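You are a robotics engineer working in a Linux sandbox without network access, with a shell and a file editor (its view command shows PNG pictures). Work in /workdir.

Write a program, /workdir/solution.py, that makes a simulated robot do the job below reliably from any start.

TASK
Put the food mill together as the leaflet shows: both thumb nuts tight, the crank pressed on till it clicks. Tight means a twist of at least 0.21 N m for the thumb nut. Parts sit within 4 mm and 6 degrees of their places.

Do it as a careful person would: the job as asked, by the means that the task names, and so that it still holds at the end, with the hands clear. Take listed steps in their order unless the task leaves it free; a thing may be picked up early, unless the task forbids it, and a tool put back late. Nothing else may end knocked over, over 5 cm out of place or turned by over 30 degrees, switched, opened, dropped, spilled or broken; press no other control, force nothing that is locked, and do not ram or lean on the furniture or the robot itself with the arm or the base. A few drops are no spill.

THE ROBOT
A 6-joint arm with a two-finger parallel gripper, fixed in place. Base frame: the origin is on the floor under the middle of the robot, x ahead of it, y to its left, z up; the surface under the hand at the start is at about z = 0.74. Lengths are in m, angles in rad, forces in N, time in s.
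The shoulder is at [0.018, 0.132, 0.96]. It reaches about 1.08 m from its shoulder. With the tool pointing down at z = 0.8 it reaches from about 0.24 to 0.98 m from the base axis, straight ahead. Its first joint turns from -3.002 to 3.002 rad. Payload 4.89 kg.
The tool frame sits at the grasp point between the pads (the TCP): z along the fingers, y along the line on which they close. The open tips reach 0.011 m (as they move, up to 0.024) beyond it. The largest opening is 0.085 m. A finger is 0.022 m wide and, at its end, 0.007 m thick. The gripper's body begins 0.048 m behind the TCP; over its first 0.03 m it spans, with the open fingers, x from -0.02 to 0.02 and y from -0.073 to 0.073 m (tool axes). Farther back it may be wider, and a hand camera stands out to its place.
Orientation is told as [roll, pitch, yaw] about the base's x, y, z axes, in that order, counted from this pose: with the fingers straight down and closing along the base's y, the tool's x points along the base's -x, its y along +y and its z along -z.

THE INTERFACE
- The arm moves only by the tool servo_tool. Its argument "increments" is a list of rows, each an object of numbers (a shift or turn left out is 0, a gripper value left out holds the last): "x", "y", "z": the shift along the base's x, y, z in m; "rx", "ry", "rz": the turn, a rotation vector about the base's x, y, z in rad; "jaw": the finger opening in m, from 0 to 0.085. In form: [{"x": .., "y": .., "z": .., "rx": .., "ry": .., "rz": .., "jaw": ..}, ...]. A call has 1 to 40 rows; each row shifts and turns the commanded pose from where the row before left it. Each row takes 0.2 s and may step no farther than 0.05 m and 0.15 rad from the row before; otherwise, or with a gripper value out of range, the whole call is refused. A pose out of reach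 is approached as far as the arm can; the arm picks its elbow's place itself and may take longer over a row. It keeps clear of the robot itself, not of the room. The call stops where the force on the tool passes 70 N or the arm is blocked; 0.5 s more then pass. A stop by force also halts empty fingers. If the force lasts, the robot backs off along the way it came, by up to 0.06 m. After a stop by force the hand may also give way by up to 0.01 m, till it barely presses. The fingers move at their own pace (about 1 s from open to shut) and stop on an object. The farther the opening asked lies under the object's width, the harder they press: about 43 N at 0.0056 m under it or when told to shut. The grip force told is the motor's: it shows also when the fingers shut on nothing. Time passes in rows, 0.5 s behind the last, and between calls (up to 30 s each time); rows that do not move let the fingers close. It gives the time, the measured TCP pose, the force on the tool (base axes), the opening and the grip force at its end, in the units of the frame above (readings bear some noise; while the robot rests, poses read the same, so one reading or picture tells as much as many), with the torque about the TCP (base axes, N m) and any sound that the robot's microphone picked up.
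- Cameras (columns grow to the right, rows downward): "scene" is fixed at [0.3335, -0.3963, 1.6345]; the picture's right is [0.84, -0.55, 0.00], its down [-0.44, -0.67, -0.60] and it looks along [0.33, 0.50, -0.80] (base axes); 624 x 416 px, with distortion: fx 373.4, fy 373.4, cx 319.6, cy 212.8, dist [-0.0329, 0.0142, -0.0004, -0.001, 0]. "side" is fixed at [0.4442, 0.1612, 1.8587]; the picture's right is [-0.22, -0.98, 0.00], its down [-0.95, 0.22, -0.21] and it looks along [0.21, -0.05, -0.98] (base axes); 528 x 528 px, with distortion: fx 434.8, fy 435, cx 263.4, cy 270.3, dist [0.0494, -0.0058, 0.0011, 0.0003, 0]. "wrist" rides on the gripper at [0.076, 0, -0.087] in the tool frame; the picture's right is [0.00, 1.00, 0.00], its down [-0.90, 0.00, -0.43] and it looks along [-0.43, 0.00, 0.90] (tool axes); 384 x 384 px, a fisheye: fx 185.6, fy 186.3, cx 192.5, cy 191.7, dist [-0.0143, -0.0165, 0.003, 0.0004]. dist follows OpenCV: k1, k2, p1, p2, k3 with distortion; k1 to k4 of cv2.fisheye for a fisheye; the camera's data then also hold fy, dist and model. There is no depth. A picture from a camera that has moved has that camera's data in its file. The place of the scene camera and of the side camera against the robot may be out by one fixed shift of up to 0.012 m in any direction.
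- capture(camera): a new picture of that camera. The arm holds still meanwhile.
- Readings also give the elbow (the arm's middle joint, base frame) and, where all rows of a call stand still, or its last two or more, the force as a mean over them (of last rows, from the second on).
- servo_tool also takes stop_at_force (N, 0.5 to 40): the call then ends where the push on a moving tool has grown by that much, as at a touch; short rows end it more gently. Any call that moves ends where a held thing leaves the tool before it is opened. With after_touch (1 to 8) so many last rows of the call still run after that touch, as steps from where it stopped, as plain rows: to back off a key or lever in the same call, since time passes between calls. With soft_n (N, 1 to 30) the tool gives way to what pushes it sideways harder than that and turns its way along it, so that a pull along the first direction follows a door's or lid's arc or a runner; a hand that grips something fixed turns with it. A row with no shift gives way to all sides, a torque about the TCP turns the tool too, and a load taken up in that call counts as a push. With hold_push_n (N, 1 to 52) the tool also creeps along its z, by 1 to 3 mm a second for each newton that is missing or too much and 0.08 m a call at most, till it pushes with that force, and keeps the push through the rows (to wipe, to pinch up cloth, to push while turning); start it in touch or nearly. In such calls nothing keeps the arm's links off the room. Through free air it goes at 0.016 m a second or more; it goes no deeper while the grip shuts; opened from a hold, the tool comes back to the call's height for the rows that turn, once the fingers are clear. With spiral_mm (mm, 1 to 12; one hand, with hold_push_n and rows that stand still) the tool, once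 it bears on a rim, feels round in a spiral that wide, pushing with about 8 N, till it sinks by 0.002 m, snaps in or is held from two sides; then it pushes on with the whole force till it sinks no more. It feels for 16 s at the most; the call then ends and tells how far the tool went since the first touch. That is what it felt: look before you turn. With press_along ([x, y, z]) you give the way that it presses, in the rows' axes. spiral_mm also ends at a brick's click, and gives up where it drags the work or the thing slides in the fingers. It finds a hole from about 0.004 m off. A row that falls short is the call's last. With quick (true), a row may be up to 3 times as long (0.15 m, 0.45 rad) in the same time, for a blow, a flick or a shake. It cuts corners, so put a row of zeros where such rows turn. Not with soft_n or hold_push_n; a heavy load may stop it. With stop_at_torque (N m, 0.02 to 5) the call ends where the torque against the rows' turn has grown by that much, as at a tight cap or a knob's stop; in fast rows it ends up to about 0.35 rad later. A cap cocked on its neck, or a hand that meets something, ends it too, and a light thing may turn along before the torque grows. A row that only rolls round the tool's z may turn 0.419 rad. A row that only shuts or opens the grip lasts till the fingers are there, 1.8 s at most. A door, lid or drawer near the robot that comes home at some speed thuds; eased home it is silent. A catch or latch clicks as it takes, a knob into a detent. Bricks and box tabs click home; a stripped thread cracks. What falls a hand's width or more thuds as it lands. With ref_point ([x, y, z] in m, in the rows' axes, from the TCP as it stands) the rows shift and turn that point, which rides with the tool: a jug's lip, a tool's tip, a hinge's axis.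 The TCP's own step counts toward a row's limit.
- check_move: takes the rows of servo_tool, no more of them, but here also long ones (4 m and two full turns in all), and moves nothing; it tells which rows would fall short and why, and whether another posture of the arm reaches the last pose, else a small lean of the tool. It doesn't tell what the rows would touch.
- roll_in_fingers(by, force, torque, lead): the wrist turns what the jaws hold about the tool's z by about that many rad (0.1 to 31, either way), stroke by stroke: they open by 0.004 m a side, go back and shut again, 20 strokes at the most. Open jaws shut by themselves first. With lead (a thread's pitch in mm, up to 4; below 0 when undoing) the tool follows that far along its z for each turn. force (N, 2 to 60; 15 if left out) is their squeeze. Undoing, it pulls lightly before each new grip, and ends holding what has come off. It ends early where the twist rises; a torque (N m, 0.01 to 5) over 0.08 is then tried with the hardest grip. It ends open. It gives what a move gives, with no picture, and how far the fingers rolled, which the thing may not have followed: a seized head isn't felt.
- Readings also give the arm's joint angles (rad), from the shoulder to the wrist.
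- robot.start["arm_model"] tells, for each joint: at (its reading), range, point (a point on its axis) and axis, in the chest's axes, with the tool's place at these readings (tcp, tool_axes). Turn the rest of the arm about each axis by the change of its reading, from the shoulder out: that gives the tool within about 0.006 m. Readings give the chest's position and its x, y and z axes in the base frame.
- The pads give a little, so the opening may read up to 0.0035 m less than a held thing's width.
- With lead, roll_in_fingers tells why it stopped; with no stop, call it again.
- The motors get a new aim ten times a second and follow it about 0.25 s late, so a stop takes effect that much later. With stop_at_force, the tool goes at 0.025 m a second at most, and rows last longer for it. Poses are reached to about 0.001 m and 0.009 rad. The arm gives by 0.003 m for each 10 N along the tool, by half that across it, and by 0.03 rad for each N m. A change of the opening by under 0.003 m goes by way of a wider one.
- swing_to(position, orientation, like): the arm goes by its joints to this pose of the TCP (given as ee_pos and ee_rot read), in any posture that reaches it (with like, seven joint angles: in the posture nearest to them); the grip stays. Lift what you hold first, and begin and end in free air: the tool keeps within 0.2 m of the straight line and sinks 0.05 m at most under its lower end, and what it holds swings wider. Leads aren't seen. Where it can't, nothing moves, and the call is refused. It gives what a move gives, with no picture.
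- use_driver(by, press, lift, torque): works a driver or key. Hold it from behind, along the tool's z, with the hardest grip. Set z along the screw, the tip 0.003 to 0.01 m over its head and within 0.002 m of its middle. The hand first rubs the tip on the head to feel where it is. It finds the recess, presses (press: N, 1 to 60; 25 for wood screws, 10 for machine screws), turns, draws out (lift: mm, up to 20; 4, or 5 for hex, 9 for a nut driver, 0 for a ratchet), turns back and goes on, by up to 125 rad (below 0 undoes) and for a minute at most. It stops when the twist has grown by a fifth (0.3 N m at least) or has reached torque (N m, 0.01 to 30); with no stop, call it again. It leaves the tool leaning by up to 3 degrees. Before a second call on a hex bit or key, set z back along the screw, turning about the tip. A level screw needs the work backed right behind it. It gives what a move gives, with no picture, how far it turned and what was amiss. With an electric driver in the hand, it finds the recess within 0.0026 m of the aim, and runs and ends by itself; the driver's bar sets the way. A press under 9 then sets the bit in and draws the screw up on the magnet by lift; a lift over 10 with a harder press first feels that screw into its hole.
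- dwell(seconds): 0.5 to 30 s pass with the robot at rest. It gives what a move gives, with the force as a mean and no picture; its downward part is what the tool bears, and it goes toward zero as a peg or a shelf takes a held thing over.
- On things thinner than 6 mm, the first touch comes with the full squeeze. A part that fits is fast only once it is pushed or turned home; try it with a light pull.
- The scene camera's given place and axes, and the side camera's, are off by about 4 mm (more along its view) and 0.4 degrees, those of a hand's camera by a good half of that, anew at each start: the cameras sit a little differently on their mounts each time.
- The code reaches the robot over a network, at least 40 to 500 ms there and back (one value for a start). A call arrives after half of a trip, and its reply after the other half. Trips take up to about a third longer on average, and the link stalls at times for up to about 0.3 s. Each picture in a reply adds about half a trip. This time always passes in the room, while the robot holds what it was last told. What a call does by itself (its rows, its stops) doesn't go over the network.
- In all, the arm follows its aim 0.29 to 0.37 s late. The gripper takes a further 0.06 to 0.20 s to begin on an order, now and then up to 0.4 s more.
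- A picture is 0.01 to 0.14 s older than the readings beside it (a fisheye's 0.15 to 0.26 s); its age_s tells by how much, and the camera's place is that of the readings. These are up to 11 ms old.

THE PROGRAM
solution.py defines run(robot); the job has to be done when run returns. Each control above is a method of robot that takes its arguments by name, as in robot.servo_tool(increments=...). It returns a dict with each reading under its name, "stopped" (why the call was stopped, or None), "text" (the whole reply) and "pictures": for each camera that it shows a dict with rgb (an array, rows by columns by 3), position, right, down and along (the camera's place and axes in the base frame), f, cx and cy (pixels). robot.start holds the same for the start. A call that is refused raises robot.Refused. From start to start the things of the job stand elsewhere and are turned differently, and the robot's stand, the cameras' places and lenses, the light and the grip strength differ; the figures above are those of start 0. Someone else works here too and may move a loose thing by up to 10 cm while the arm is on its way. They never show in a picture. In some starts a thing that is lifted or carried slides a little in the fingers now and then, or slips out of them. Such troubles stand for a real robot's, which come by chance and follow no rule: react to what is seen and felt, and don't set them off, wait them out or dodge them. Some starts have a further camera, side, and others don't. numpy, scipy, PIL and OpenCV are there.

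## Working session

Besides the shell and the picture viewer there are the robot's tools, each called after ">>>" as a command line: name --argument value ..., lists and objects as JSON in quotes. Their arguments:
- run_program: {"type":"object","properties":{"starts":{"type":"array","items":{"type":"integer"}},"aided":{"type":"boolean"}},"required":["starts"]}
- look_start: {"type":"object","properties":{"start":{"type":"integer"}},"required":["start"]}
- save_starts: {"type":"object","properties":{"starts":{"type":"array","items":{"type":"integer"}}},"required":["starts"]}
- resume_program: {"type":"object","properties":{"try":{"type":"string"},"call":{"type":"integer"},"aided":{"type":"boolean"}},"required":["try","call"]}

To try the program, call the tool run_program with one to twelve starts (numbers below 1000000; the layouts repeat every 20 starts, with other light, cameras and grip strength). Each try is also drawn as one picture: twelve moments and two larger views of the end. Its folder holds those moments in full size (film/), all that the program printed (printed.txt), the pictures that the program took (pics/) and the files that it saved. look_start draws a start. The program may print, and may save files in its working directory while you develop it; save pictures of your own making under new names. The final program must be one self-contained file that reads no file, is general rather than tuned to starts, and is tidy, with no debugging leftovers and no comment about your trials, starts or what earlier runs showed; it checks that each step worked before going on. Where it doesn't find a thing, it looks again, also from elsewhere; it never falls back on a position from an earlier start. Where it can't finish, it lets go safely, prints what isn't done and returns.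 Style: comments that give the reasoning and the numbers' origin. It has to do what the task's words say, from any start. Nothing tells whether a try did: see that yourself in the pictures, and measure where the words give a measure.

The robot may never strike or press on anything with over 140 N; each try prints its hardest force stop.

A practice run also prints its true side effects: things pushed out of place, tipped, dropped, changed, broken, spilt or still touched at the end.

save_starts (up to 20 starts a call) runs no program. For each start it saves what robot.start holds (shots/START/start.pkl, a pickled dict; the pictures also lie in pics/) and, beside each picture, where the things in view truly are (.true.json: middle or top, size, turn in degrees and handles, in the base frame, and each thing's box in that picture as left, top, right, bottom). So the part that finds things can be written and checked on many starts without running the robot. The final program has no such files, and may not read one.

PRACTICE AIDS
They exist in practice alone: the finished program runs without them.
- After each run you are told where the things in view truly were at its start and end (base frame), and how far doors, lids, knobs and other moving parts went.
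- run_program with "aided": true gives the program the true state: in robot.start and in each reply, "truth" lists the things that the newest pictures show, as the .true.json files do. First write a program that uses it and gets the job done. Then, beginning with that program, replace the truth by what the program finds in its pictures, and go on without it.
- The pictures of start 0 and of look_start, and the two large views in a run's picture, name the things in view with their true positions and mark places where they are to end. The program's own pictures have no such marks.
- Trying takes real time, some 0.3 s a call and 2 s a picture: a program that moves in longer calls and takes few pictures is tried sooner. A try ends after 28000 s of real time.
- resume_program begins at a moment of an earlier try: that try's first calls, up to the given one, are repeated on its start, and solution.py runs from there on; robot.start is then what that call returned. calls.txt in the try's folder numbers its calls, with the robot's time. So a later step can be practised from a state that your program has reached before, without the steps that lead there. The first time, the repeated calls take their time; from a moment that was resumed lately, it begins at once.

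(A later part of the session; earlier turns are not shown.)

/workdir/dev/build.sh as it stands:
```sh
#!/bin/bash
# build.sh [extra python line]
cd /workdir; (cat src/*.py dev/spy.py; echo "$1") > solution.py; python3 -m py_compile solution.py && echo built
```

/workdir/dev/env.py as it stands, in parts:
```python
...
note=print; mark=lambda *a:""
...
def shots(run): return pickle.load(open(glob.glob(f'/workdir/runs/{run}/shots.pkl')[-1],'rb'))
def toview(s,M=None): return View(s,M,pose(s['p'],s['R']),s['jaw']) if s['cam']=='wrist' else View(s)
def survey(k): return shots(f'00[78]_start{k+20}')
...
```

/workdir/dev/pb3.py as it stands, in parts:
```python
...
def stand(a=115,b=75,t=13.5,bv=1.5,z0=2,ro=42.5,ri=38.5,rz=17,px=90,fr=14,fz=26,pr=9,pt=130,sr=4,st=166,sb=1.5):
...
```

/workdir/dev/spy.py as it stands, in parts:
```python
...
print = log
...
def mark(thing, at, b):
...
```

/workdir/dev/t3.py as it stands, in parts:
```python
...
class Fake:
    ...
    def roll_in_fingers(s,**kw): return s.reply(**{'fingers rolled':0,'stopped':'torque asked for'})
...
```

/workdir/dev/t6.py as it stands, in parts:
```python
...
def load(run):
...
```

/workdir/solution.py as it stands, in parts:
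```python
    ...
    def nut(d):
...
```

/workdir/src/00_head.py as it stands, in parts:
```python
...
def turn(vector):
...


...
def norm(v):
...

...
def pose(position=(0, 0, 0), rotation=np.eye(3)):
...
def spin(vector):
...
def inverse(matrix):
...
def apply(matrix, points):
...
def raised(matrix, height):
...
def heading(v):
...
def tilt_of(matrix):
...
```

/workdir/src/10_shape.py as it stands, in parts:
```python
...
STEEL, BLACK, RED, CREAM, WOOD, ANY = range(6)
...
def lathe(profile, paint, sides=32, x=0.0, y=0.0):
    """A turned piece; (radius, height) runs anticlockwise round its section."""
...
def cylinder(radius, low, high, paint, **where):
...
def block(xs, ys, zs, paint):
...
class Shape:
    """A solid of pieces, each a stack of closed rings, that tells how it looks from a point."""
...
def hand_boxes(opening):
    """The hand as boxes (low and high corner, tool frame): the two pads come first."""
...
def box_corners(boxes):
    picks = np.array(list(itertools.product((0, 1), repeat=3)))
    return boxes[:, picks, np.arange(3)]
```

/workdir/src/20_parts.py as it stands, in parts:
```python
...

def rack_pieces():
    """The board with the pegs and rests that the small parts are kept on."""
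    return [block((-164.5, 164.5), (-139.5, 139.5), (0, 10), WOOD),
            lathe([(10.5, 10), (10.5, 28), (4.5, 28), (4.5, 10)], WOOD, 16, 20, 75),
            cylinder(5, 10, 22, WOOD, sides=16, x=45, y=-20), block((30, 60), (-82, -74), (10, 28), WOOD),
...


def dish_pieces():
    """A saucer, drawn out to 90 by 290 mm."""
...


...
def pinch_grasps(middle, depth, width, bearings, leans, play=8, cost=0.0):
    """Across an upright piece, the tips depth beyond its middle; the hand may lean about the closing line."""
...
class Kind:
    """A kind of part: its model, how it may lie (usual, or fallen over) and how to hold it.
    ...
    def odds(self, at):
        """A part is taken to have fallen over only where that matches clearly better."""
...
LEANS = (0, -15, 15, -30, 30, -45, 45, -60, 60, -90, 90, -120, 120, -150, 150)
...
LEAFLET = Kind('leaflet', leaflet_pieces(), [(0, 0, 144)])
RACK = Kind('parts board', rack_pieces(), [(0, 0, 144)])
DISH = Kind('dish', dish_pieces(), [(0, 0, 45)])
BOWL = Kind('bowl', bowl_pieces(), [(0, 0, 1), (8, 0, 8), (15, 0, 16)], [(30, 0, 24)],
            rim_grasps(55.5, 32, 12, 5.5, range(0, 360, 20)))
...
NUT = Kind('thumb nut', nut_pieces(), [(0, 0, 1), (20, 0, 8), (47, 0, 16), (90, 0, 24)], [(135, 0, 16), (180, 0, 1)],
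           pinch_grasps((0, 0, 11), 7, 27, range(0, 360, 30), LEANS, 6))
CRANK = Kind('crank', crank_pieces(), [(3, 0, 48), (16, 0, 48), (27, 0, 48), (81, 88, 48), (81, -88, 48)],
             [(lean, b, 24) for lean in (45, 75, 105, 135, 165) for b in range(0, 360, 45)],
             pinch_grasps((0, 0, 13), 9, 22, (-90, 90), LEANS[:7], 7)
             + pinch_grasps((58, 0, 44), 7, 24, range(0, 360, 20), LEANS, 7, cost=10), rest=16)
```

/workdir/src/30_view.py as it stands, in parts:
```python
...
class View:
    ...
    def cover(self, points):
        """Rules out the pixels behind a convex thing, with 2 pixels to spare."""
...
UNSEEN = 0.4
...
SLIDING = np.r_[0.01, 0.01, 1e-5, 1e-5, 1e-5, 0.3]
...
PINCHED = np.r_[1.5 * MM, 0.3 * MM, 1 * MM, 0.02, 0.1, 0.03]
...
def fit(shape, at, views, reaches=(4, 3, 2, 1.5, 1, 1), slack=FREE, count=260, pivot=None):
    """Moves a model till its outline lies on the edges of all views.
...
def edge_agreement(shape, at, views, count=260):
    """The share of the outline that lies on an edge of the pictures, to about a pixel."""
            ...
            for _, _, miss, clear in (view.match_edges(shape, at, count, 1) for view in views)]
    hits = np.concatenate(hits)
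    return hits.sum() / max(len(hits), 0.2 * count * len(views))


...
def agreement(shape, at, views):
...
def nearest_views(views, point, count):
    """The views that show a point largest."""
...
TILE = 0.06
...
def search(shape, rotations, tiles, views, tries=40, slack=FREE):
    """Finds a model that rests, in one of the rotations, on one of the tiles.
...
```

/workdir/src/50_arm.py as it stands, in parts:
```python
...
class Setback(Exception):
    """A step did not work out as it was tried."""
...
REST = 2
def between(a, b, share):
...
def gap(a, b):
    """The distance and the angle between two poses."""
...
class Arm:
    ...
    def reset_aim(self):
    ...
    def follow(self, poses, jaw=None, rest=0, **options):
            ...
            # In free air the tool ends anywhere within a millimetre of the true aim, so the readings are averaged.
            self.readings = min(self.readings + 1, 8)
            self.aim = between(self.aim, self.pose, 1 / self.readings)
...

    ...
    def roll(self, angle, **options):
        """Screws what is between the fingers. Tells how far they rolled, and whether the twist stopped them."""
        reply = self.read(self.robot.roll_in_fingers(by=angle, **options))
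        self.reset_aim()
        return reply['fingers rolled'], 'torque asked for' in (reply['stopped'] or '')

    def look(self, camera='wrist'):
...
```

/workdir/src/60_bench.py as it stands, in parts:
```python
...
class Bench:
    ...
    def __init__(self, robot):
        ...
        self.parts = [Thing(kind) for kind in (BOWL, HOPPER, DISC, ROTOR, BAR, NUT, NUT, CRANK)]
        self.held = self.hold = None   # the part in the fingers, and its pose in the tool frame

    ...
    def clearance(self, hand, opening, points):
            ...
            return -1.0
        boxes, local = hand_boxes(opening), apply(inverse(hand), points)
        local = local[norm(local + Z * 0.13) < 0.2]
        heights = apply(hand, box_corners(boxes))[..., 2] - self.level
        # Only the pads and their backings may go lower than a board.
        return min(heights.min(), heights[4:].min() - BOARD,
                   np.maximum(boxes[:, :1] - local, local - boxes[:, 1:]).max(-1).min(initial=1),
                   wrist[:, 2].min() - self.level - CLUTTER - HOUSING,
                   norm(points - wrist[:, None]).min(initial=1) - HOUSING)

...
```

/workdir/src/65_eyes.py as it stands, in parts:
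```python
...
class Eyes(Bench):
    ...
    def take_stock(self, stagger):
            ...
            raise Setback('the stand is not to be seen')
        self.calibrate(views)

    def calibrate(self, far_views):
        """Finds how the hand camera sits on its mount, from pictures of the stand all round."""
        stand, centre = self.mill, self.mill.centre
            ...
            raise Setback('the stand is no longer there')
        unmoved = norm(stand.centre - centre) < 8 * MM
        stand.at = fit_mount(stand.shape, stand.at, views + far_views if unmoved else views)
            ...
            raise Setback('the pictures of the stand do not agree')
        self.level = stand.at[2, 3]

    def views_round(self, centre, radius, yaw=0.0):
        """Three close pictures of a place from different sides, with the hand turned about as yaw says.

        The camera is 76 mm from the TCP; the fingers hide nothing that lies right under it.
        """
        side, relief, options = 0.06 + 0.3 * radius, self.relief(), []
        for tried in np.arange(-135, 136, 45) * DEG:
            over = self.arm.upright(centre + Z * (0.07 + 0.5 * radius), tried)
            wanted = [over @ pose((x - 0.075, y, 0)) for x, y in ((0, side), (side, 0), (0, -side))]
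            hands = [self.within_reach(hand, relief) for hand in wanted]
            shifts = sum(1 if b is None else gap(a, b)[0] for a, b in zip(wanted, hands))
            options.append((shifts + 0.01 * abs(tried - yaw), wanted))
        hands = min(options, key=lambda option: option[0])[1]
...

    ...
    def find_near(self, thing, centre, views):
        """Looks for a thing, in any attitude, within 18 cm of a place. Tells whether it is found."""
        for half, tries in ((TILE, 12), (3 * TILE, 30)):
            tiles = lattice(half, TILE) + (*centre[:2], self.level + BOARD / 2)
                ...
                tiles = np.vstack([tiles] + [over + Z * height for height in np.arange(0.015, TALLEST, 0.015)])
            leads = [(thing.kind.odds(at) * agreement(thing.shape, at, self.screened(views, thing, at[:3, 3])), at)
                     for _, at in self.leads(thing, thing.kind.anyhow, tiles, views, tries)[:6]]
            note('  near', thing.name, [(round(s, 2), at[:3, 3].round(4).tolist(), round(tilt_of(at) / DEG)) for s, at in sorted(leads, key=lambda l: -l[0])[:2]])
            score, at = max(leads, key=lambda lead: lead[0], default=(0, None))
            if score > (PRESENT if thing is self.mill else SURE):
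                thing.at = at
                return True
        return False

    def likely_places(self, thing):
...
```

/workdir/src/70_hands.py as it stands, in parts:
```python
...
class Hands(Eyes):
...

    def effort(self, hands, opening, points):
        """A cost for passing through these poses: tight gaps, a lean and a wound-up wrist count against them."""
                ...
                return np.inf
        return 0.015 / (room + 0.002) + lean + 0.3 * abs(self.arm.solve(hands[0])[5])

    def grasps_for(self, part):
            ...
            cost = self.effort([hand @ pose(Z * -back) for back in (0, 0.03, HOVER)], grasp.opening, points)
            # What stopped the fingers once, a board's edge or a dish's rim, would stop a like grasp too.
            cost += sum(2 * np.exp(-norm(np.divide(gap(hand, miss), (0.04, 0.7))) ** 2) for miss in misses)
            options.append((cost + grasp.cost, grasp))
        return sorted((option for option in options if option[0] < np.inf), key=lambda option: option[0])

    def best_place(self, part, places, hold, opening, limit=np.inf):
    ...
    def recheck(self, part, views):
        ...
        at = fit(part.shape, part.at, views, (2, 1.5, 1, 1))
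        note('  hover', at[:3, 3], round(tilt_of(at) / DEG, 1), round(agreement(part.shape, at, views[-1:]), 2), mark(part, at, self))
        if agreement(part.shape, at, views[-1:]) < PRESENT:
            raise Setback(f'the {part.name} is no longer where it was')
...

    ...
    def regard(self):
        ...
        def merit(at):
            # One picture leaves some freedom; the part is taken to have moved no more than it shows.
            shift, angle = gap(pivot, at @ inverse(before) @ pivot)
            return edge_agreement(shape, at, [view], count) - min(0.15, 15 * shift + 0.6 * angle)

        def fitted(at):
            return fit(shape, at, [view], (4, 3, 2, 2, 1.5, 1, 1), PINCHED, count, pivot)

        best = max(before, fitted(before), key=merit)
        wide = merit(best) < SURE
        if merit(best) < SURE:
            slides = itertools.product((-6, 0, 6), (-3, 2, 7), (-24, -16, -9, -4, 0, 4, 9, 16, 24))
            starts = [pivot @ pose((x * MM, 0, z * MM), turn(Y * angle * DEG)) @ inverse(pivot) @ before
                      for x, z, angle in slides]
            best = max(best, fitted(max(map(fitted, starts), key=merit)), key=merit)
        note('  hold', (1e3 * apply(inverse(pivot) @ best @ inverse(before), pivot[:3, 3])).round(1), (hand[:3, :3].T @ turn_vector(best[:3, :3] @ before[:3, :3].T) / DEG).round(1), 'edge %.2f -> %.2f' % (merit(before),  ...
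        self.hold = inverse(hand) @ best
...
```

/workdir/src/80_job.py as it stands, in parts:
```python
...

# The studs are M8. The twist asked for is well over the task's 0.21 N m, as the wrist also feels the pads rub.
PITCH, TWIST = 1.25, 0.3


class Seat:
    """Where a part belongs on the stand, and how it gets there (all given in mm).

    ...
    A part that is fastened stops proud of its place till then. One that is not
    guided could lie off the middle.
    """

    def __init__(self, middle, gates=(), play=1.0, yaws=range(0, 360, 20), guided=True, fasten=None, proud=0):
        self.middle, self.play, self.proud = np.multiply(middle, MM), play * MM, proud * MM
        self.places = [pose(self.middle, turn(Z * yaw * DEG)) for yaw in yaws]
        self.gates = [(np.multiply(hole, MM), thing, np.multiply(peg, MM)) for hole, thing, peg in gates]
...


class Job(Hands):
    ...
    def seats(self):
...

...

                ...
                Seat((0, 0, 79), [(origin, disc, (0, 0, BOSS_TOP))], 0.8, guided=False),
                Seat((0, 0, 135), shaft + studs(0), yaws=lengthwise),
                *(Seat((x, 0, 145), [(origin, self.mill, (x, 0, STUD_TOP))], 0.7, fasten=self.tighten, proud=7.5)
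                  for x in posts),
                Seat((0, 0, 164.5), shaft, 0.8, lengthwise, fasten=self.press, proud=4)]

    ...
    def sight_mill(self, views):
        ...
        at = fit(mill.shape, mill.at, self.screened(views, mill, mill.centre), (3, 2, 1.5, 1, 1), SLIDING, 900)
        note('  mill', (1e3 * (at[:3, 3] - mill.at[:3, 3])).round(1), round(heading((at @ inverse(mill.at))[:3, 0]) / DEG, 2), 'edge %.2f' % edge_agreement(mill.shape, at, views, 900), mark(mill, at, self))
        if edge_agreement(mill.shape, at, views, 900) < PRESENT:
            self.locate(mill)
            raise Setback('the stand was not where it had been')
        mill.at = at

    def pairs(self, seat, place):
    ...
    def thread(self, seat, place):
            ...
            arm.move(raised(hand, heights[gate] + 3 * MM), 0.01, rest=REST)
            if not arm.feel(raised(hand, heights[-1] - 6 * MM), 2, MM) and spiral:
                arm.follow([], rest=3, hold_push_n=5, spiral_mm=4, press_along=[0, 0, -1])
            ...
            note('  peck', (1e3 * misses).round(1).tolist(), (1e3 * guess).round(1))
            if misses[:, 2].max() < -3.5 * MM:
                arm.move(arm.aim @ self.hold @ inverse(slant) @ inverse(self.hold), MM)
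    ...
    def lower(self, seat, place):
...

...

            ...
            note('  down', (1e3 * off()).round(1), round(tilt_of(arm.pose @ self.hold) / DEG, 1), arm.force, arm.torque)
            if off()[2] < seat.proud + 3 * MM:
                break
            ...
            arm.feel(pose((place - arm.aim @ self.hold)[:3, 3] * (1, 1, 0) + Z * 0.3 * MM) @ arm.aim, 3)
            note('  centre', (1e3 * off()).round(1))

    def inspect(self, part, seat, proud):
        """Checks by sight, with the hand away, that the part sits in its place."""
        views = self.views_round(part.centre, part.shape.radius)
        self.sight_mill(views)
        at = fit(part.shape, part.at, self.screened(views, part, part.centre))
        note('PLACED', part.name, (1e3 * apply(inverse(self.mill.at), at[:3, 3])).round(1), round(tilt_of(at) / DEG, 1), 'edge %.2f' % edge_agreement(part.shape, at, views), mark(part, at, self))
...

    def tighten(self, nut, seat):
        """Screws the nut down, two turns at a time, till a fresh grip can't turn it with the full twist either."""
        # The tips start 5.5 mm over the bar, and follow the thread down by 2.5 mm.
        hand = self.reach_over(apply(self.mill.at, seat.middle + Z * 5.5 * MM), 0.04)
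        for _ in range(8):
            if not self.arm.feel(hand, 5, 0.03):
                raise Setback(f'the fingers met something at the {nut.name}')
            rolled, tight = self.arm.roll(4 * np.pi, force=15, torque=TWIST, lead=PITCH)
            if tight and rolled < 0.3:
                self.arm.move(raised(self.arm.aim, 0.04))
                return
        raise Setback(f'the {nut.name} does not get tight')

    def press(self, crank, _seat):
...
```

```bash
cd /workdir && cat > dev/ed.py <<'EOF'
def sub(path, old, new):
    p = '/workdir/src/' + path; s = open(p).read()
    assert s.count(old) == 1, (path, s.count(old), old[:70])
    open(p, 'w').write(s.replace(old, new))
EOF
cd dev && python3 - <<'EOF'
from ed import sub
# --- parts
sub('20_parts.py', '''def rack_pieces():
    """The board with the pegs and rests that the small parts are kept on."""
    return [block((-164.5, 164.5), (-139.5, 139.5), (0, 10), WOOD),
            lathe(''', '''def board_pieces():
    return [block((-164.5, 164.5), (-139.5, 139.5), (0, 10), WOOD)]


def rack_pieces():
    """A board with the pegs and rests that the small parts are kept on."""
    return [*board_pieces(), lathe(''')
sub('20_parts.py', '''RACK = Kind('parts board', rack_pieces(), [(0, 0, 144)])
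DISH = Kind('dish', dish_pieces(), [(0, 0, 45)])
''', '''FITTINGS = (Kind('parts board', rack_pieces(), [(0, 0, 144)]), Kind('bowl board', board_pieces(), [(0, 0, 144)]),
            Kind('dish', dish_pieces(), [(0, 0, 45)]))
''')
sub('20_parts.py', '''           pinch_grasps((0, 0, 11), 7, 27, range(0, 360, 30), LEANS, 6))''', '''           pinch_grasps((0, 0, 11), 7, 27, range(0, 360, 30), LEANS, 6)
           + pinch_grasps((0, 0, 11), 0, 27, range(0, 360, 30), LEANS[:3], 6, cost=2.5))''')
sub('20_parts.py', '''             pinch_grasps((0, 0, 13), 9, 22, (-90, 90), LEANS[:7], 7)
             + pinch_grasps((58, 0, 44), 7, 24, range(0, 360, 20), LEANS, 7, cost=10), rest=16)''', '''             pinch_grasps((0, 0, 13), 9, 22, (-90, 90), LEANS[:7], 7)
             + pinch_grasps((0, 0, 13), 0, 22, (-90, 90), LEANS[:5], 7, cost=2)
             + pinch_grasps((26, 0, 19), 6, 12.6, (-90, 90), LEANS[:7], 7, cost=2.5)
             + pinch_grasps((58, 0, 44), 7, 24, range(0, 360, 20), LEANS, 7, cost=3.5), rest=16)''')
# --- view
sub('30_view.py', '''    hits = np.concatenate(hits)
    return hits.sum() / max(len(hits), 0.2 * count * len(views))''', '''    hits = np.concatenate(hits)
    missing = max(0, 0.2 * count * len(views) - len(hits))
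    return (hits.sum() + UNSEEN * missing) / (len(hits) + missing)''')
# --- arm
sub('50_arm.py', "min(self.readings + 1, 8)", "min(self.readings + 1, 3)")
sub('50_arm.py', '''        """Screws what is between the fingers. Tells how far they rolled, and whether the twist stopped them."""
        reply = self.read(self.robot.roll_in_fingers(by=angle, **options))
        self.reset_aim()
        return reply['fingers rolled'], 'torque asked for' in (reply['stopped'] or '')
''', '''        """Screws what is between the fingers. Tells whether they rolled all the way."""
        reply = self.read(self.robot.roll_in_fingers(by=angle, **options))
        self.reset_aim()
        return not reply['stopped']

    def twist(self, angle):
        """Rolls the downward tool a little, and gives the torque against that.

        The hand yields by a third of what a side force bends the arm, so that it follows the thing's own axis.
        """
        self.move(pose(0.05 * MM * self.force * (1, 1, 0)) @ self.aim @ spin(Z * angle))
        return self.torque[2]
''')
# --- bench
sub('60_bench.py', '''        self.held = self.hold = None ''', '''        self.fittings = np.zeros((0, 3))   # points on the boards and the dish
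        self.held = self.hold = None     ''')
sub('60_bench.py', '''        boxes, local = hand_boxes(opening), apply(inverse(hand), points)
        local = local[norm(local + Z * 0.13) < 0.2]
        heights = apply(hand, box_corners(boxes))[..., 2] - self.level
        # Only the pads and their backings may go lower than a board.
        return min(heights.min(), heights[4:].min() - BOARD,
                   np.maximum(boxes[:, :1] - local, local - boxes[:, 1:]).max(-1).min(initial=1),
''', '''        heights = apply(hand, box_corners(hand_boxes(opening)))[..., 2] - self.level
        # Only the pads and their backings may go lower than a board.
        return min(heights.min(), heights[4:].min() - BOARD, room_round(hand, opening, points),
''')
sub('10_shape.py', '''    return boxes[:, picks, np.arange(3)]
''', '''    return boxes[:, picks, np.arange(3)]


def room_round(hand, opening, points):
    """The least gap between the hand and the points; below 0 if one is inside it."""
    boxes, local = hand_boxes(opening), apply(inverse(hand), points)
    local = local[norm(local + Z * 0.13) < 0.2]
    return np.maximum(boxes[:, :1] - local, local - boxes[:, 1:]).max(-1).min(initial=1)
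''')
# --- eyes
sub('65_eyes.py', '''        self.calibrate(views)

''', '''        self.calibrate(views)
        self.find_fittings(views)

''')
sub('65_eyes.py', "unmoved = norm(stand.centre - centre) < 8 * MM", "unmoved = norm((stand.centre - centre)[:2]) < 8 * MM")
sub('65_eyes.py', '''        self.level = stand.at[2, 3]

''', '''        self.level = stand.at[2, 3]

    def find_fittings(self, views):
        """Notes the boards and, if there is one, the dish, whose edges and pegs can be in the fingers' way."""
        tiles, found = self.table_tiles() - Z * BOARD / 2, []
        for kind in FITTINGS:
            for score, at in search(kind.shape, kind.usual, tiles, views, 20, SLIDING):
                if score > PRESENT and all(gap(at, other)[0] > 0.15 for other in found):
                    note(kind.name, round(score, 2), at[:3, 3], round(heading(at[:3, 0]) / DEG, 1))
                    found.append(at)
                    self.fittings = np.vstack([self.fittings, apply(at, kind.shape.skin)])
                    break

''')
sub('65_eyes.py', '''        for half, tries in ((TILE, 12), (3 * TILE, 30)):''', '''        leads, needed = [(0, None)], PRESENT if thing is self.mill else SURE
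        for half, tries in ((TILE, 12), (3 * TILE, 30)):''')
sub('65_eyes.py', '''            leads = [(thing.kind.odds(at) * agreement(thing.shape, at, self.screened(views, thing, at[:3, 3])), at)
                     for _, at in self.leads(thing, thing.kind.anyhow, tiles, views, tries)[:6]]
            note('  near', thing.name, [(round(s, 2), at[:3, 3].round(4).tolist(), round(tilt_of(at) / DEG)) for s, at in sorted(leads, key=lambda l: -l[0])[:2]])
            score, at = max(leads, key=lambda lead: lead[0], default=(0, None))
            if score > (PRESENT if thing is self.mill else SURE):
                thing.at = at
                return True
        return False
''', '''            leads += [(thing.kind.odds(at) * agreement(thing.shape, at, self.screened(views, thing, at[:3, 3])), at)
                      for _, at in self.leads(thing, thing.kind.anyhow, tiles, views, tries)[:6]]
            note('  near', thing.name, [(round(s, 2), at[:3, 3].round(4).tolist(), round(tilt_of(at) / DEG)) for s, at in sorted(leads[1:], key=lambda l: -l[0])[:2]])
            score, at = max(leads, key=lambda lead: lead[0])
            if score > needed + 0.1:
                break
        if score > needed:
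            thing.at = at
        return score > needed
''')
# --- hands
sub('70_hands.py', '''    def effort(self, hands''', '''    def crowding(self, hand, opening):
        """A cost for fingers at a board, a peg or the dish. It bars nothing, as a slow touch does no harm."""
        near = self.fittings[norm(self.fittings - hand[:3, 3]) < 0.08]
        return 3 * np.clip(0.7 - room_round(hand, opening, near) / (3 * MM), 0, 1.5)

    def effort(self, hands''')
sub('70_hands.py', '''        return 0.015 / (room + 0.002) + lean + 0.3 * abs(self.arm.solve(hands[0])[5])''',
 '''        return 0.015 / (room + 0.002) + self.crowding(hands[0], opening) + lean + 0.3 * abs(self.arm.solve(hands[0])[5])''')
sub('70_hands.py', '''            # What stopped the fingers once, a board's edge or a dish's rim, would stop a like grasp too.
            cost += sum(2 * np.exp(-norm(np.divide(gap(hand, miss), (0.04, 0.7))) ** 2) for miss in misses)
            options.append((cost + grasp.cost, grasp))
        return sorted((option for option in options if option[0] < np.inf), key=lambda option: option[0])
''', '''            if cost < np.inf:
                # Whatever stopped the fingers once would stop a like grasp too.
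                cost += sum(2 * np.exp(-norm(np.divide(gap(hand, miss), (0.04, 0.7))) ** 2) for miss in misses)
                options.append((cost + grasp.cost + self.crowding(hand, grasp.width), grasp))
        return sorted(options, key=lambda option: option[0])
''')
sub('70_hands.py', '''round(agreement(part.shape, at, views[-1:]), 2), mark(part, at, self))
        if agreement(part.shape, at, views[-1:]) < PRESENT:''', '''round(edge_agreement(part.shape, at, views[-1:]), 2), mark(part, at, self))
        if edge_agreement(part.shape, at, views[-1:]) < PRESENT:''')
sub('70_hands.py', '''            shift, angle = gap(pivot, at @ inverse(before) @ pivot)
            return edge_agreement(shape, at, [view], count) - min(0.15, 15 * shift + 0.6 * angle)

        def fitted(at):
            return fit(shape, at, [view], (4, 3, 2, 2, 1.5, 1, 1), PINCHED, count, pivot)

        best = max(before, fitted(before), key=merit)
        wide = merit(best) < SURE
        if merit(best) < SURE:
            slides = itertools.product((-6, 0, 6), (-3, 2, 7), (-24, -16, -9, -4, 0, 4, 9, 16, 24))
            starts = [pivot @ pose((x * MM, 0, z * MM), turn(Y * angle * DEG)) @ inverse(pivot) @ before
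                      for x, z, angle in slides]
            best = max(best, fitted(max(map(fitted, starts), key=merit)), key=merit)
''', '''            moved = inverse(pivot) @ at @ inverse(before) @ pivot
            doubt = norm(moved[:3, 3] * (20, 20, 10)) + 0.6 * gap(pose(), moved)[1]
            return edge_agreement(shape, at, [view], count) - min(0.15, doubt)

        def fitted(at):
            return fit(shape, at, [view], (4, 3, 2, 2, 1.5, 1, 1), PINCHED, count, pivot)

        def best_of(slides):
            fits = [fitted(pivot @ pose((x * MM, 0, z * MM), turn(Y * angle * DEG)) @ inverse(pivot) @ before)
                    for x, z, angle in slides]
            return max(before, *fits, key=merit)

        down_x, _, down_z = -hand[2, :3]
        best = best_of([(0, 0, -3), (0, 0, 3)] + [(way * down_x, way * down_z, 0) for way in (0, 4, 8, 12)])
        wide = merit(best) < SURE
        if merit(best) < SURE:
            far = best_of(itertools.product((-6, 0, 6), (-3, 2, 7), (-24, -16, -9, -4, 0, 4, 9, 16, 24)))
            best = max(best, fitted(far), key=merit)
''')
# --- job
sub('80_job.py', '''# The studs are M8. The twist asked for is well over the task's 0.21 N m, as the wrist also feels the pads rub.
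PITCH, TWIST = 1.25, 0.3
''', '''# The studs are M8.
PITCH = 1.25
# Twists: the task's; that plus twice the scatter of a mean of six readings; and where to stop, to spare the thread.
TIGHT, SURELY_TIGHT, FIRM = 0.21, 0.28, 0.45
''')
sub('80_job.py', '''    guided could lie off the middle.
    """

    def __init__(self, middle, gates=(), play=1.0, yaws=range(0, 360, 20), guided=True, fasten=None, proud=0):
        self.middle, self.play, self.proud = np.multiply(middle, MM), play * MM, proud * MM
''', '''    guided could lie off the middle. shove is a last push along the stand.
    """

    def __init__(self, middle, gates=(), play=1.0, yaws=range(0, 360, 20), guided=True, fasten=None, proud=0, shove=0):
        self.middle, self.play, self.proud, self.shove = np.multiply(middle, MM), play * MM, proud * MM, shove * MM
''')
sub('80_job.py', '''                Seat((0, 0, 135), shaft + studs(0), yaws=lengthwise),''', '''                # The crank's weight will lean the shaft toward its knob, so the bar's play is taken up the other way.
                Seat((0, 0, 135), shaft + studs(0), yaws=lengthwise, shove=-3),''')
sub('80_job.py', "shaft, 0.8, lengthwise, fasten", "shaft, 0.8, (0,), fasten")
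sub('80_job.py', '''        note('  mill', (1e3 * (at[:3, 3] - mill.at[:3, 3])).round(1), round(heading((at @ inverse(mill.at))[:3, 0]) / DEG, 2), 'edge %.2f' % edge_agreement(mill.shape, at, views, 900), mark(mill, at, self))
        if edge_agreement(mill.shape, at, views, 900) < PRESENT:
            self.locate(mill)
            raise Setback('the stand was not where it had been')
        mill.at = at
''', '''        old, new = (edge_agreement(mill.shape, tried, views, 900) for tried in (mill.at, at))
        note('  mill', len(views), (1e3 * (at[:3, 3] - mill.at[:3, 3])).round(1), round(heading((at @ inverse(mill.at))[:3, 0]) / DEG, 2), 'edge %.2f from %.2f' % (new, old), mark(mill, at, self))
        if new < PRESENT:
            self.locate(mill)
            raise Setback('the stand was not where it had been')
        # A single picture, half filled by the hand's load, is followed only as far as it matches better.
        mill.at = at if len(views) > 1 else between(mill.at, at, np.clip(3 * (1 - old / new), 0, 1))
''')
sub('80_job.py', "heights[-1] - 6 * MM), 2, MM)", "heights[-1] - 8 * MM), 2, MM)")
sub('80_job.py', "misses[:, 2].max() < -3.5 * MM", "misses[:, 2].max() < -5 * MM")
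sub('80_job.py', "if off()[2] < seat.proud + 3 * MM:", "if off()[2] < seat.proud + force * MM:")
sub('80_job.py', '''            note('  centre', (1e3 * off()).round(1))
''', '''            note('  centre', (1e3 * off()).round(1))
        if seat.shove:
            arm.move(raised(arm.aim, 1.5 * MM))
            arm.feel(pose(self.mill.at[:3, 0] * seat.shove) @ arm.aim, 2, 0.3 * MM)
            note('  shove', (1e3 * self.mill.at[:3, :3].T @ off()).round(1), arm.force)
            arm.feel(raised(arm.aim, -3 * MM), 2, 0.5 * MM)
''')
sub('80_job.py', '''    def tighten(self, nut, seat):
        """Screws the nut down, two turns at a time, till a fresh grip can't turn it with the full twist either."""
        # The tips start 5.5 mm over the bar, and follow the thread down by 2.5 mm.
        hand = self.reach_over(apply(self.mill.at, seat.middle + Z * 5.5 * MM), 0.04)
        for _ in range(8):
            if not self.arm.feel(hand, 5, 0.03):
                raise Setback(f'the fingers met something at the {nut.name}')
            rolled, tight = self.arm.roll(4 * np.pi, force=15, torque=TWIST, lead=PITCH)
            if tight and rolled < 0.3:
                self.arm.move(raised(self.arm.aim, 0.04))
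                return
        raise Setback(f'the {nut.name} does not get tight')
''', '''    def draw_up(self):
        """One slow stroke with the hardest grip, over two of the nut's flats. Gives the greatest twist that it bore.

        Gripping pads make the torque flutter by 0.08 N m, so only means of six readings count.
        """
        arm, twists, greatest = self.arm, [], 0
        arm.move(arm.aim @ spin(Z * -0.7), rest=REST)
        idle = np.mean([arm.twist(0) for _ in range(4)])
        arm.grip(0)
        while len(twists) < 48 and greatest < FIRM:
            twists.append(arm.twist(0.03) - idle)
            greatest = max(greatest, sum(twists[-6:]) / 6)
        arm.grip(0.04)
        note('  twist', round(greatest, 2), len(twists), round(idle, 2), (100 * np.array(twists)).round().astype(int))
        return greatest

    def tighten(self, nut, seat):
        """Spins the nut down, two turns at a time, then draws it up and measures its twist.

        The robot's own stop can come from a single flutter, so it only tells when to begin with that.
        """
        # The tips start 5.5 mm over the bar, and follow the thread down by 2.5 mm.
        arm, hand = self.arm, self.reach_over(apply(self.mill.at, seat.middle + Z * 5.5 * MM), 0.04)
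        twists = [0]
        for _ in range(10):
            if not arm.feel(hand, 5, 0.03):
                raise Setback(f'the fingers met something at the {nut.name}')
            if twists[-1] < TIGHT and arm.roll(4 * np.pi, force=15, torque=TIGHT, lead=PITCH):
                continue
            arm.move(hand)
            twists.append(self.draw_up())
            # A weak grip slips short of the firm twist; a second stroke then gives all that it can.
            if twists[-1] > FIRM or min(twists[-2:]) > SURELY_TIGHT:
                print(f'The {nut.name} bears {max(twists):.2f} N m.')
                arm.move(raised(arm.aim, 0.04))
                return
        raise Setback(f'the {nut.name} does not get tight')
''')
EOF
cd .. && dev/build.sh && cat dev/t6.py dev/m4.py dev/env.py dev/brief.sh
```

```text
built
from env import *
import env, cam0
class Fake:
    class Refused(Exception): pass
    def __init__(s,st): s.start=st
def load(run):
    st=pickle.load(open(sorted(glob.glob(f'/workdir/runs/{run}/state*.pkl'),key=lambda p:int(p.split('state')[-1][:-4]))[0],'rb'))
    j=Job(Fake(st['start'])); j.table=st['table']
    for t,(at,_) in zip([j.leaflet,j.mill]+j.parts,st['things']): t.at=at
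    return j,st
if __name__=='__main__':
    j,st=load('021_start47'); V=[toview(s) for s in shots('021_start47')[:8]]
    for v in V: v.cover(apply(j.leaflet.at, LEAFLET.shape.corners))
    j.parts[6].at=None
    t=time.time(); L=j.leads(j.parts[5],NUT.usual,j.table_tiles(),V); print(time.time()-t)
    for s,at in L[:14]:
        near=nearest_views(V,at[:3,3],4); print(round(s,2),at[:3,3].round(3),round(tilt_of(at)/DEG),len(near),'edge',round(edge_agreement(NUT.shape,at,near),2),'paint',round(paint_agreement(NUT.shape,at,near),2))
    at=pose((.487,-.315,.74)); near=nearest_views(V,at[:3,3],4); at=fit(NUT.shape,at,near); print(at[:3,3],[ (round(edge_agreement(NUT.shape,at,[v]),2),round(paint_agreement(NUT.shape,at,[v]),2)) for v in near], apply(inverse(j.table),at[:3,3]))
from env import *
def calibrated(run):
    S=[s for s in shots(run) if s['cam']=='wrist']; M=[s['mount'] for s in S if 'mount' in s][-1]
    return [(s['n'],toview(s,M)) for s in S]
def ortho(v,at,xs,ys,z,ppm):
    gx,gy=np.meshgrid(np.arange(xs[0],xs[1],1/ppm),np.arange(ys[1],ys[0],-1/ppm))
    uv=v.project(apply(at,np.stack([gx,gy,gx*0+z],-1)*MM)); im=gam(sample(v.rgb,uv,cv2.INTER_CUBIC),.7).copy()
    for x in range(int(np.ceil(xs[0]/10))*10,xs[1],10):
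        for y in range(int(np.ceil(ys[0]/10))*10,ys[1],10):
            cv2.circle(im,(round((x-xs[0])*ppm),round((ys[1]-y)*ppm)),1+(x%50==0 and y%50==0)*2,(0,0,255) if x or y else (0,255,0),-1)
    return im
if __name__=='__main__':
    seen={}
    for k in range(20):
        for s in survey(k):
            for t in s['truth'] or []:
                if t['name'] not in NAMES: seen.setdefault(t['name'],{})[k]=t
    for n,d in seen.items(): print(n,len(d),list(d.values())[0].get('size'))
    for k in range(20):
        lf=seen['food mill leaflet'][k]; R=turn(Z*(lf['yaw']+90)*DEG)
        print(k,*[((R.T@(np.array(t['centre'])-lf['centre'])*1e3).round()[:2],t['yaw']-lf['yaw']) for n in ('mill parts board','long white dish','bowl board') for t in [seen[n].get(k)] if t])
    at=pose((.625,-.16,.74))
    V=calibrated('022_start46'); c=apply(at,(0,0,.01))
    # median of all later pictures, drawn on the plane of the board's top
    def med(z,xs=(-145,290),ys=(-200,130),ppm=2.0):
        gx,gy=np.meshgrid(np.arange(xs[0],xs[1],1/ppm),np.arange(ys[1],ys[0],-1/ppm))
    W=[v for n,v in V if n in (10,236)]
    put('a',grid([ortho(v,at,(-175,280),(-190,150),10,1.7) for v in W[:2]],2))
import sys,pickle,glob,time,os
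for f in sorted(glob.glob('/workdir/src/*.py')): exec(compile(open(f).read(),f,'exec'))
note=print; mark=lambda *a:""
from cam0 import Cam,zoom,gam,grid,put,truth
np.set_printoptions(precision=2,suppress=True,linewidth=200)
def shots(run): return pickle.load(open(glob.glob(f'/workdir/runs/{run}/shots.pkl')[-1],'rb'))
def toview(s,M=None): return View(s,M,pose(s['p'],s['R']),s['jaw']) if s['cam']=='wrist' else View(s)
def survey(k): return shots(f'00[78]_start{k+20}')
def draw(v,shape,at,n=370,half=None,centre=None,count=300,dots=True):
    c=Cam(dict(rgb=v.rgb,position=v.eye,right=v.frame[:3,0],down=v.frame[:3,1],along=v.frame[:3,2],f=v.focal[0],fy=v.focal[1],cx=v.middle[0],cy=v.middle[1],dist=v.dist,model='fisheye' if v.fisheye else 'radial'))
    z=zoom(c,apply(at,shape.centre if centre is None else centre),half or shape.radius*1.05,n); im=gam(z.rgb).copy()
    p,_=shape.outline(apply(inverse(at),v.eye),count); p=apply(at,p)
    if dots:
      for q,ok in zip(z.proj(p),v.shows(v.project(p))):
        x,y=np.round(q).astype(int)
        if 0<=x<n-1 and 0<=y<n-1: im[y,x]=im[y+1,x]=(0,255,0) if ok else (255,0,255)
    return im
NAMES={'mill stand':'stand','pulp bowl':'bowl','mill hopper':'hopper','sieve disc':'disc','mill rotor':'rotor','bridge bar':'bar','thumb nut':'nut','mill crank':'crank'}
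KINDS={k.name:k for k in (STAND,LEAFLET,BOWL,HOPPER,DISC,ROTOR,BAR,NUT,CRANK)}
def full(s,scale=2.6,dots=True,g=0.7):
    v=toview(s,s.get('mount')); im=gam(cv2.resize(v.rgb,None,fx=scale,fy=scale,interpolation=cv2.INTER_CUBIC),g).copy()
    for k,(n,at) in enumerate(s.get('fits',[]) if dots else []):
        p,_=KINDS[n].shape.outline(apply(inverse(at),v.eye),400); p=apply(at,p)
        for q in (v.project(p)+.5)*scale-.5:
            x,y=np.round(q).astype(int)
            if 0<=x<im.shape[1]-1 and 0<=y<im.shape[0]-1: im[y:y+2,x:x+2]=(0,255,0) if k==0 else (0,200,255)
    cv2.putText(im,str(s['n']),(3,14),0,.5,(255,255,0)); return im
def shot(run,n): return [s for s in shots(run) if s['n']==n][0]
#!/bin/bash
# short view of runs: only what is unusual
for d in "$@"; do echo "== $d"; python3 - $d <<'PY'
import sys,re
L=open(sys.argv[1]+'/log.txt').read().splitlines(); out=[]; n=0; pecks=downs=0; last=''
for l in L:
    if l.startswith('#'):
        n=l.split()[0]
        if 'heard' in l or 'left' in l or 'short' in l or 'blocked' in l: out.append('   '+n+' '+l[l.rindex(' w '):][:150])
        continue
    if l.startswith('PART'): pecks=downs=0; st=l.split()[-1]; continue
    if l.startswith('  peck'): pecks+=1; continue
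    if l.startswith('  down'): downs+=1; continue
    if l.startswith('PLACED'): last=l[7:]; continue
    if l.endswith('is on.'): out.append(f'{st}: '+re.sub(' +',' ',last)+(f' pecks {pecks}' if pecks>1 else '')+(f' downs {downs}' if downs>1 else '')); continue
    if l.startswith('  hold'):
        if 'WIDE' in l: out.append(n+l)
        continue
    if l.startswith('  mill'):
        if float(l.split()[-1])<.5: out.append(n+l)
        continue
    if l.startswith('  hover'):
        if float(l.split()[-1])<.45: out.append(n+l)
        continue
    if l.startswith('  near'):
        m=re.search(r'\(([\d.]+)',l)
        if not m or float(m.group(1))<(.45 if 'stand' in l else .6): out.append(n+l)
        continue
    if l.startswith(('  centre','cpu')): continue
    if l.startswith('  grasp'):
        if float(l.split()[1])>7: out.append(n+l)
        continue
    m=re.match(r'[a-z ]+ (0\.\d+) \[',l)
    if m and float(m.group(1))>.5: continue
    out.append((n+' ' if l.startswith('Setback') else '')+l[:170])
print('\n'.join(out[:70]))
PY
done
```

```bash
cd /workdir/dev && export OMP_NUM_THREADS=1 OPENBLAS_NUM_THREADS=1 && cat > t8.py <<'EOF'
from t6 import *
import env
for run in sorted(glob.glob('/workdir/runs/02[12]_*'))[int(sys.argv[1])::2]:
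    run=run.split('/')[-1]; k=int(run.split('start')[1])%20
    j,st=load(run); j.level=st['level']
    W=[s for s in shots(run) if s['cam']=='wrist']
    V=[toview(s,st['mount']) for s in W if s['n']<=int(sorted(int(p.split('state')[-1][:-4]) for p in glob.glob(f'/workdir/runs/{run}/state*.pkl'))[0])][-13:-5]
    for v in V: v.cover(apply(j.leaflet.at, LEAFLET.shape.corners))
    seen={t['name']:t for s in survey(k) for t in s['truth'] or []}
    out=[]
    env.note=lambda *a: out.append(a)
    t=time.time(); j.find_fittings(V)
    line=f'{run} {time.time()-t:.0f}s'
    for mine,true in (('parts board','mill parts board'),('bowl board','bowl board'),('dish','long white dish')):
        o=[a for a in out if a[0]==mine]; tr=seen.get(true)
        line+=f' | {mine[:5]} '+(f'{o[0][1]:.2f} {((o[0][2]-tr["centre"])[:2]*1e3).round()} {(o[0][3]-tr["yaw"]+45)%90-45:.1f}' if o and tr else f'found {o and o[0][1]} true {bool(tr)}')
    print(line,flush=True)
EOF
python3 t8.py 0 & python3 t8.py 1; wait
```

```text
021_start42 15s | parts 0.57 [-1.  0.] -0.2 | bowl  0.55 [-0. -0.] -0.2 | dish 0.65 [-1.  2.] -0.2
021_start47 15s | parts 0.62 [-0.  0.] -0.2 | bowl  0.69 [1. 0.] 0.4 | dish 0.63 [ 0. -2.] 0.0
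022_start40 14s | parts 0.59 [-0.  1.] -0.4 | bowl  0.59 [-1.  1.] 0.0 | dish 0.60 [-1. -0.] 1.5
022_start41 14s | parts 0.48 [-1.  0.] -0.1 | bowl  0.57 [-0.  0.] -0.5 | dish 0.71 [ 0. -1.] -0.1
022_start44 14s | parts 0.52 [-0.  1.] -0.1 | bowl  0.61 [ 0. -0.] 0.2 | dish 0.48 [1. 3.] -0.3
022_start43 14s | parts 0.56 [-2. -0.] -0.2 | bowl  0.72 [-1. -0.] 0.1 | dish 0.69 [-0.  3.] 0.0
022_start48 14s | parts 0.55 [-0.  1.] -0.5 | bowl  0.57 [-0.  1.] -0.4 | dish 0.69 [-0.  2.] -0.4
022_start46 14s | parts 0.61 [-1. -0.] -0.1 | bowl  0.58 [-1. -0.] -0.4 | dish 0.73 [ 0. -2.] -0.1
022_start51 14s | parts 0.54 [-0.  1.] 0.0 | bowl  0.57 [0. 0.] 0.0 | dish 0.66 [1. 0.] 0.0
022_start50 14s | parts 0.51 [  7. 638.] -1.4 | bowl  0.69 [  -7. -637.] 1.4 | dish 0.63 [1. 3.] 0.0
022_start53 15s | parts 0.58 [-1.  0.] -0.1 | bowl  0.62 [-0. -0.] -0.6 | dish 0.61 [ 1. -2.] 0.1
022_start52 14s | parts 0.58 [-0.  1.] -0.1 | bowl  0.72 [0. 0.] 0.1 | dish 0.66 [ 0. -2.] 0.1
022_start57 16s | parts 0.55 [-0.  0.] 0.0 | bowl  0.63 [ 0. -1.] -0.2 | dish 0.69 [2. 0.] 0.1
022_start56 15s | parts 0.52 [-0.  0.] 0.0 | bowl  0.65 [-0.  1.] -0.4 | dish 0.70 [ 1. -1.] 0.0
```

```bash
cd /workdir/dev && export OMP_NUM_THREADS=1 OPENBLAS_NUM_THREADS=1 && python3 - <<'EOF'
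from ed import sub
import re
s=open('/workdir/src/20_parts.py').read()
a=s.index('def board_pieces'); b=s.index('def dish_pieces')
sub('20_parts.py', s[a:b], '''def peg_pieces():
    """The pegs and rests for the small parts, as they stand on their board."""
    return [lathe([(10.5, 10), (10.5, 28), (4.5, 28), (4.5, 10)], WOOD, 16, 20, 75),
            cylinder(5, 10, 22, WOOD, sides=16, x=45, y=-20), block((30, 60), (-82, -74), (10, 28), WOOD),
            block((100, 150), (-64, -56), (10, 24), WOOD), block((100, 150), (56, 64), (10, 24), WOOD)]


''')
a=s.index('FITTINGS = '); b=s.index('BOWL = ')
sub('20_parts.py', s[a:b], '''PLANK = Kind('board', [block((-164.5, 164.5), (-139.5, 139.5), (0, 10), WOOD)], [(0, 0, 144)])
DISH = Kind('dish', dish_pieces(), [(0, 0, 45)])
PEGS = Shape(peg_pieces())
''')
s=open('/workdir/src/65_eyes.py').read()
a=s.index('    def find_fittings'); b=s.index('    def views_round')
sub('65_eyes.py', s[a:b], '''    def find_fittings(self, views):
        """Notes the two boards, the pegs on one of them and the dish, which can all be in the fingers' way."""
        found = []
        for kind in (PLANK, PLANK, DISH):
            tiles = [tile - Z * BOARD / 2 for tile in self.table_tiles()
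                     if all(norm(tile - at[:3, 3]) > 0.15 for _, at in found)]
            found += [(kind.shape, at) for score, at in search(kind.shape, kind.usual, tiles, views, 20, SLIDING)[:1]
                      if score > PRESENT]
        racks = [at @ spin(Z * flip) for shape, at in found if shape is PLANK.shape for flip in (0, np.pi)]
        racks.sort(key=lambda at: edge_agreement(PEGS, at, nearest_views(views, at[:3, 3], 4)))
        note('fittings', len(found), [round(edge_agreement(PEGS, at, nearest_views(views, at[:3, 3], 4)), 2) for at in racks], [at[:2, 3] for at in racks[-1:]], [round(heading(at[:3, 0]) / DEG) for at in racks[-1:]])
        found += [(PEGS, at) for at in racks[-1:]]
        self.fittings = np.vstack([self.fittings] + [apply(at, shape.skin) for shape, at in found])

''')
sub('30_view.py', "    hits = np.concatenate(hits)\n    missing = max(0, 0.2 * count * len(views) - len(hits))", "    hits = np.concatenate(hits + [[UNSEEN]])\n    missing = max(0, 0.2 * count * len(views) - len(hits))")
s=open('t8.py').read()
s=s[:s.index("    for mine,true")]+"    print(line,*out[0],seen['mill parts board']['centre'],flush=True)\n"
open('t8.py','w').write(s)
EOF
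python3 t8.py 0 & python3 t8.py 1; wait; cat t3.py
```

```text
021_start42 14s fittings 3 [np.float64(0.09), np.float64(0.1), np.float64(0.18), np.float64(0.42)] [array([ 0.72, -0.41])] [0] [0.725, -0.41, 0.754]
021_start47 14s fittings 3 [np.float64(0.13), np.float64(0.16), np.float64(0.22), np.float64(0.49)] [array([ 0.62, -0.16])] [0] [0.625, -0.16, 0.754]
022_start40 13s fittings 3 [np.float64(0.1), np.float64(0.13), np.float64(0.17), np.float64(0.49)] [array([ 0.71, -0.11])] [-1] [0.715, -0.11, 0.754]
022_start41 14s fittings 3 [np.float64(0.13), np.float64(0.14), np.float64(0.19), np.float64(0.34)] [array([ 0.72, -0.31])] [0] [0.725, -0.31, 0.754]
022_start43 13s fittings 3 [np.float64(0.1), np.float64(0.16), np.float64(0.19), np.float64(0.4)] [array([ 0.62, -0.16])] [0] [0.624, -0.159, 0.754]
022_start44 13s fittings 3 [np.float64(0.1), np.float64(0.12), np.float64(0.16), np.float64(0.35)] [array([ 0.67, -0.36])] [0] [0.675, -0.36, 0.754]
022_start48 13s fittings 3 [np.float64(0.11), np.float64(0.16), np.float64(0.17), np.float64(0.37)] [array([ 0.72, -0.31])] [1] [0.721, -0.306, 0.754]
022_start46 14s fittings 3 [np.float64(0.12), np.float64(0.16), np.float64(0.17), np.float64(0.48)] [array([ 0.62, -0.16])] [0] [0.625, -0.16, 0.754]
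022_start51 13s fittings 3 [np.float64(0.11), np.float64(0.17), np.float64(0.17), np.float64(0.43)] [array([ 0.67, -0.26])] [0] [0.675, -0.26, 0.754]
022_start50 14s fittings 3 [np.float64(0.1), np.float64(0.11), np.float64(0.11), np.float64(0.34)] [array([ 0.62, -0.32])] [1] [0.621, -0.323, 0.754]
022_start53 14s fittings 3 [np.float64(0.12), np.float64(0.13), np.float64(0.2), np.float64(0.4)] [array([ 0.67, -0.26])] [0] [0.675, -0.26, 0.754]
022_start52 13s fittings 3 [np.float64(0.13), np.float64(0.14), np.float64(0.15), np.float64(0.39)] [array([ 0.6 , -0.22])] [1] [0.6, -0.225, 0.754]
022_start56 13s fittings 3 [np.float64(0.15), np.float64(0.18), np.float64(0.19), np.float64(0.46)] [array([ 0.62, -0.16])] [0] [0.625, -0.16, 0.754]
022_start57 13s fittings 3 [np.float64(0.12), np.float64(0.15), np.float64(0.18), np.float64(0.42)] [array([0.58, 0.36])] [45] [0.58, 0.36, 0.754]
from env import *
import env, cam0
GT=pickle.load(open('gt.pkl','rb'))
class Fake:
    class Refused(Exception): pass
    def __init__(s,k): s.start=cam0.start(k); s.rows=0
    def reply(s,**more):
        a=s.job.arm; q=a.solve(a.aim); j=list(s.start['joint angles'])
        for i,v in zip(a.joints,a.angles if q is None else q): j[i]=v
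        return dict({'ee_pos':a.aim[:3,3],'ee_rot':Rotation.from_matrix(a.aim[:3,:3]@FINGERS_DOWN.T).as_euler('xyz'),'joint angles':j,'wrist_force':[0,0,0],'ft_torque':[0,0,0],'grip_width':s.w,'text':'heard: snap','stopped':None},**more)
    def servo_tool(s,increments,**kw):
        for r in increments:
            assert norm([r.get(k,0) for k in 'xyz'])<=.05 and norm([r.get(k,0) for k in ('rx','ry','rz')])<=.15
            if 'jaw' in r: s.w=r['jaw'] or s.job.grasp.width
        s.rows+=len(increments); return s.reply()
    def roll_in_fingers(s,**kw): return s.reply(**{'fingers rolled':0,'stopped':'torque asked for'})
class Dry(Job):
    def look(s): return type('V',(),{})()
    def regard(s): pass
    def recheck(s,*a): pass
    def sight_mill(s,*a): pass
    def find_near(s,t,*a):
        if t.skin[:,2].min()<.7395: t.at=raised(t.at,.011)
        return True
    def inspect(s,part,seat,proud): s.views_round(part.centre,part.shape.radius); part.at=raised(part.at,apply(s.mill.at,seat.middle)[2]-part.at[2,3])
    def views_round(s,c,r,yaw=0):
        s.seen=[]; v=super().views_round(c,r,yaw); d=[norm(apply(h,(.076,0,-.087))-c) for h in s.seen]
        if len(d)<3 or max(d)>0.25+r/2: OUT.append(f'views{np.round(d,2)}')
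        return v
    def route(s,target):
        p=super().route(target); s.seen.append(target); pts=s.obstacles()
        rows=[h for a,b in zip(p,p[1:]) for h in straight(a,b,.02)]
        c=[s.clearance(h,s.arm.opening,pts) for h in rows]
        if min(c)<0.004: OUT.append(f'ROUTE({min(c):.3f} at {np.argmin(c)}/{len(c)})')
        return p
env.note=lambda *a: a[0]=='  grasp' and OUT.append(f'[{a[1]:.1f} {a[3]}]'); env.dump=lambda b:''
env.print=lambda m: OUT.append(m.replace('The ','').replace(' is on.',';'))
for k in eval(sys.argv[1]):
    OUT=[]; t=time.time(); r=Fake(k); r.w=OPEN; j=r.job=Dry(r); j.seen=[]; j.find_table()
    for t_,g in zip([j.mill]+j.parts,GT[k]): t_.at=g[1]; t_.at=raised(t_.at,max(0,.74-t_.skin[:,2].min()))
    for t_ in j.parts[5:7]: t_.at=pose(t_.at[:3,3],turn(Z*heading(t_.at[:3,2]))@turn(Y*tilt_of(t_.at)))
    j.mill.at=pose((*j.mill.at[:2,3],.74),turn(Z*heading(j.mill.at[:3,0])))
    j.take_stock=lambda *a:None; j.survey=None
    try: j.assemble(); j.withdraw()
    except Setback as e: OUT.append(str(e))
    print(k,' '.join(OUT)[:600],r.rows,round(time.time()-t),flush=True)
```

```bash
cd /workdir && python3 - <<'EOF'
s=open('dev/brief.sh').read()
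s=s.replace("""    if l.startswith('  mill'):
        if float(l.split()[-1])<.5""","""    if l.startswith('  twist'): tw+=' tw'+'/'.join(l.split()[1:3]); continue
    if l.startswith('  shove'): tw+=' '+re.sub(' +',' ',l[2:l.index(']')+1]); continue
    if l.startswith(('fittings 3','The thumb nut bears','mount')): continue
    if l.startswith('  mill'):
        if float(l.split()[-3])<.5""")
s=s.replace("if l.startswith('PART'): pecks=downs=0;","if l.startswith('PART'): tw=''; pecks=downs=0;").replace("re.sub(' +',' ',last)+","re.sub(' +',' ',last).replace('edge ','e')+tw+")
s=s.replace("if float(l.split()[-1])<.45: out.append(n+l)","if float(l.split()[-1])<.42: out.append(n+l)")
s=s.replace("if 'heard' in l or 'left'","if ('heard' in l and 'snap' not in l) or 'left'")
open('dev/brief.sh','w').write(s)
EOF
dev/build.sh
```

```text
built
```

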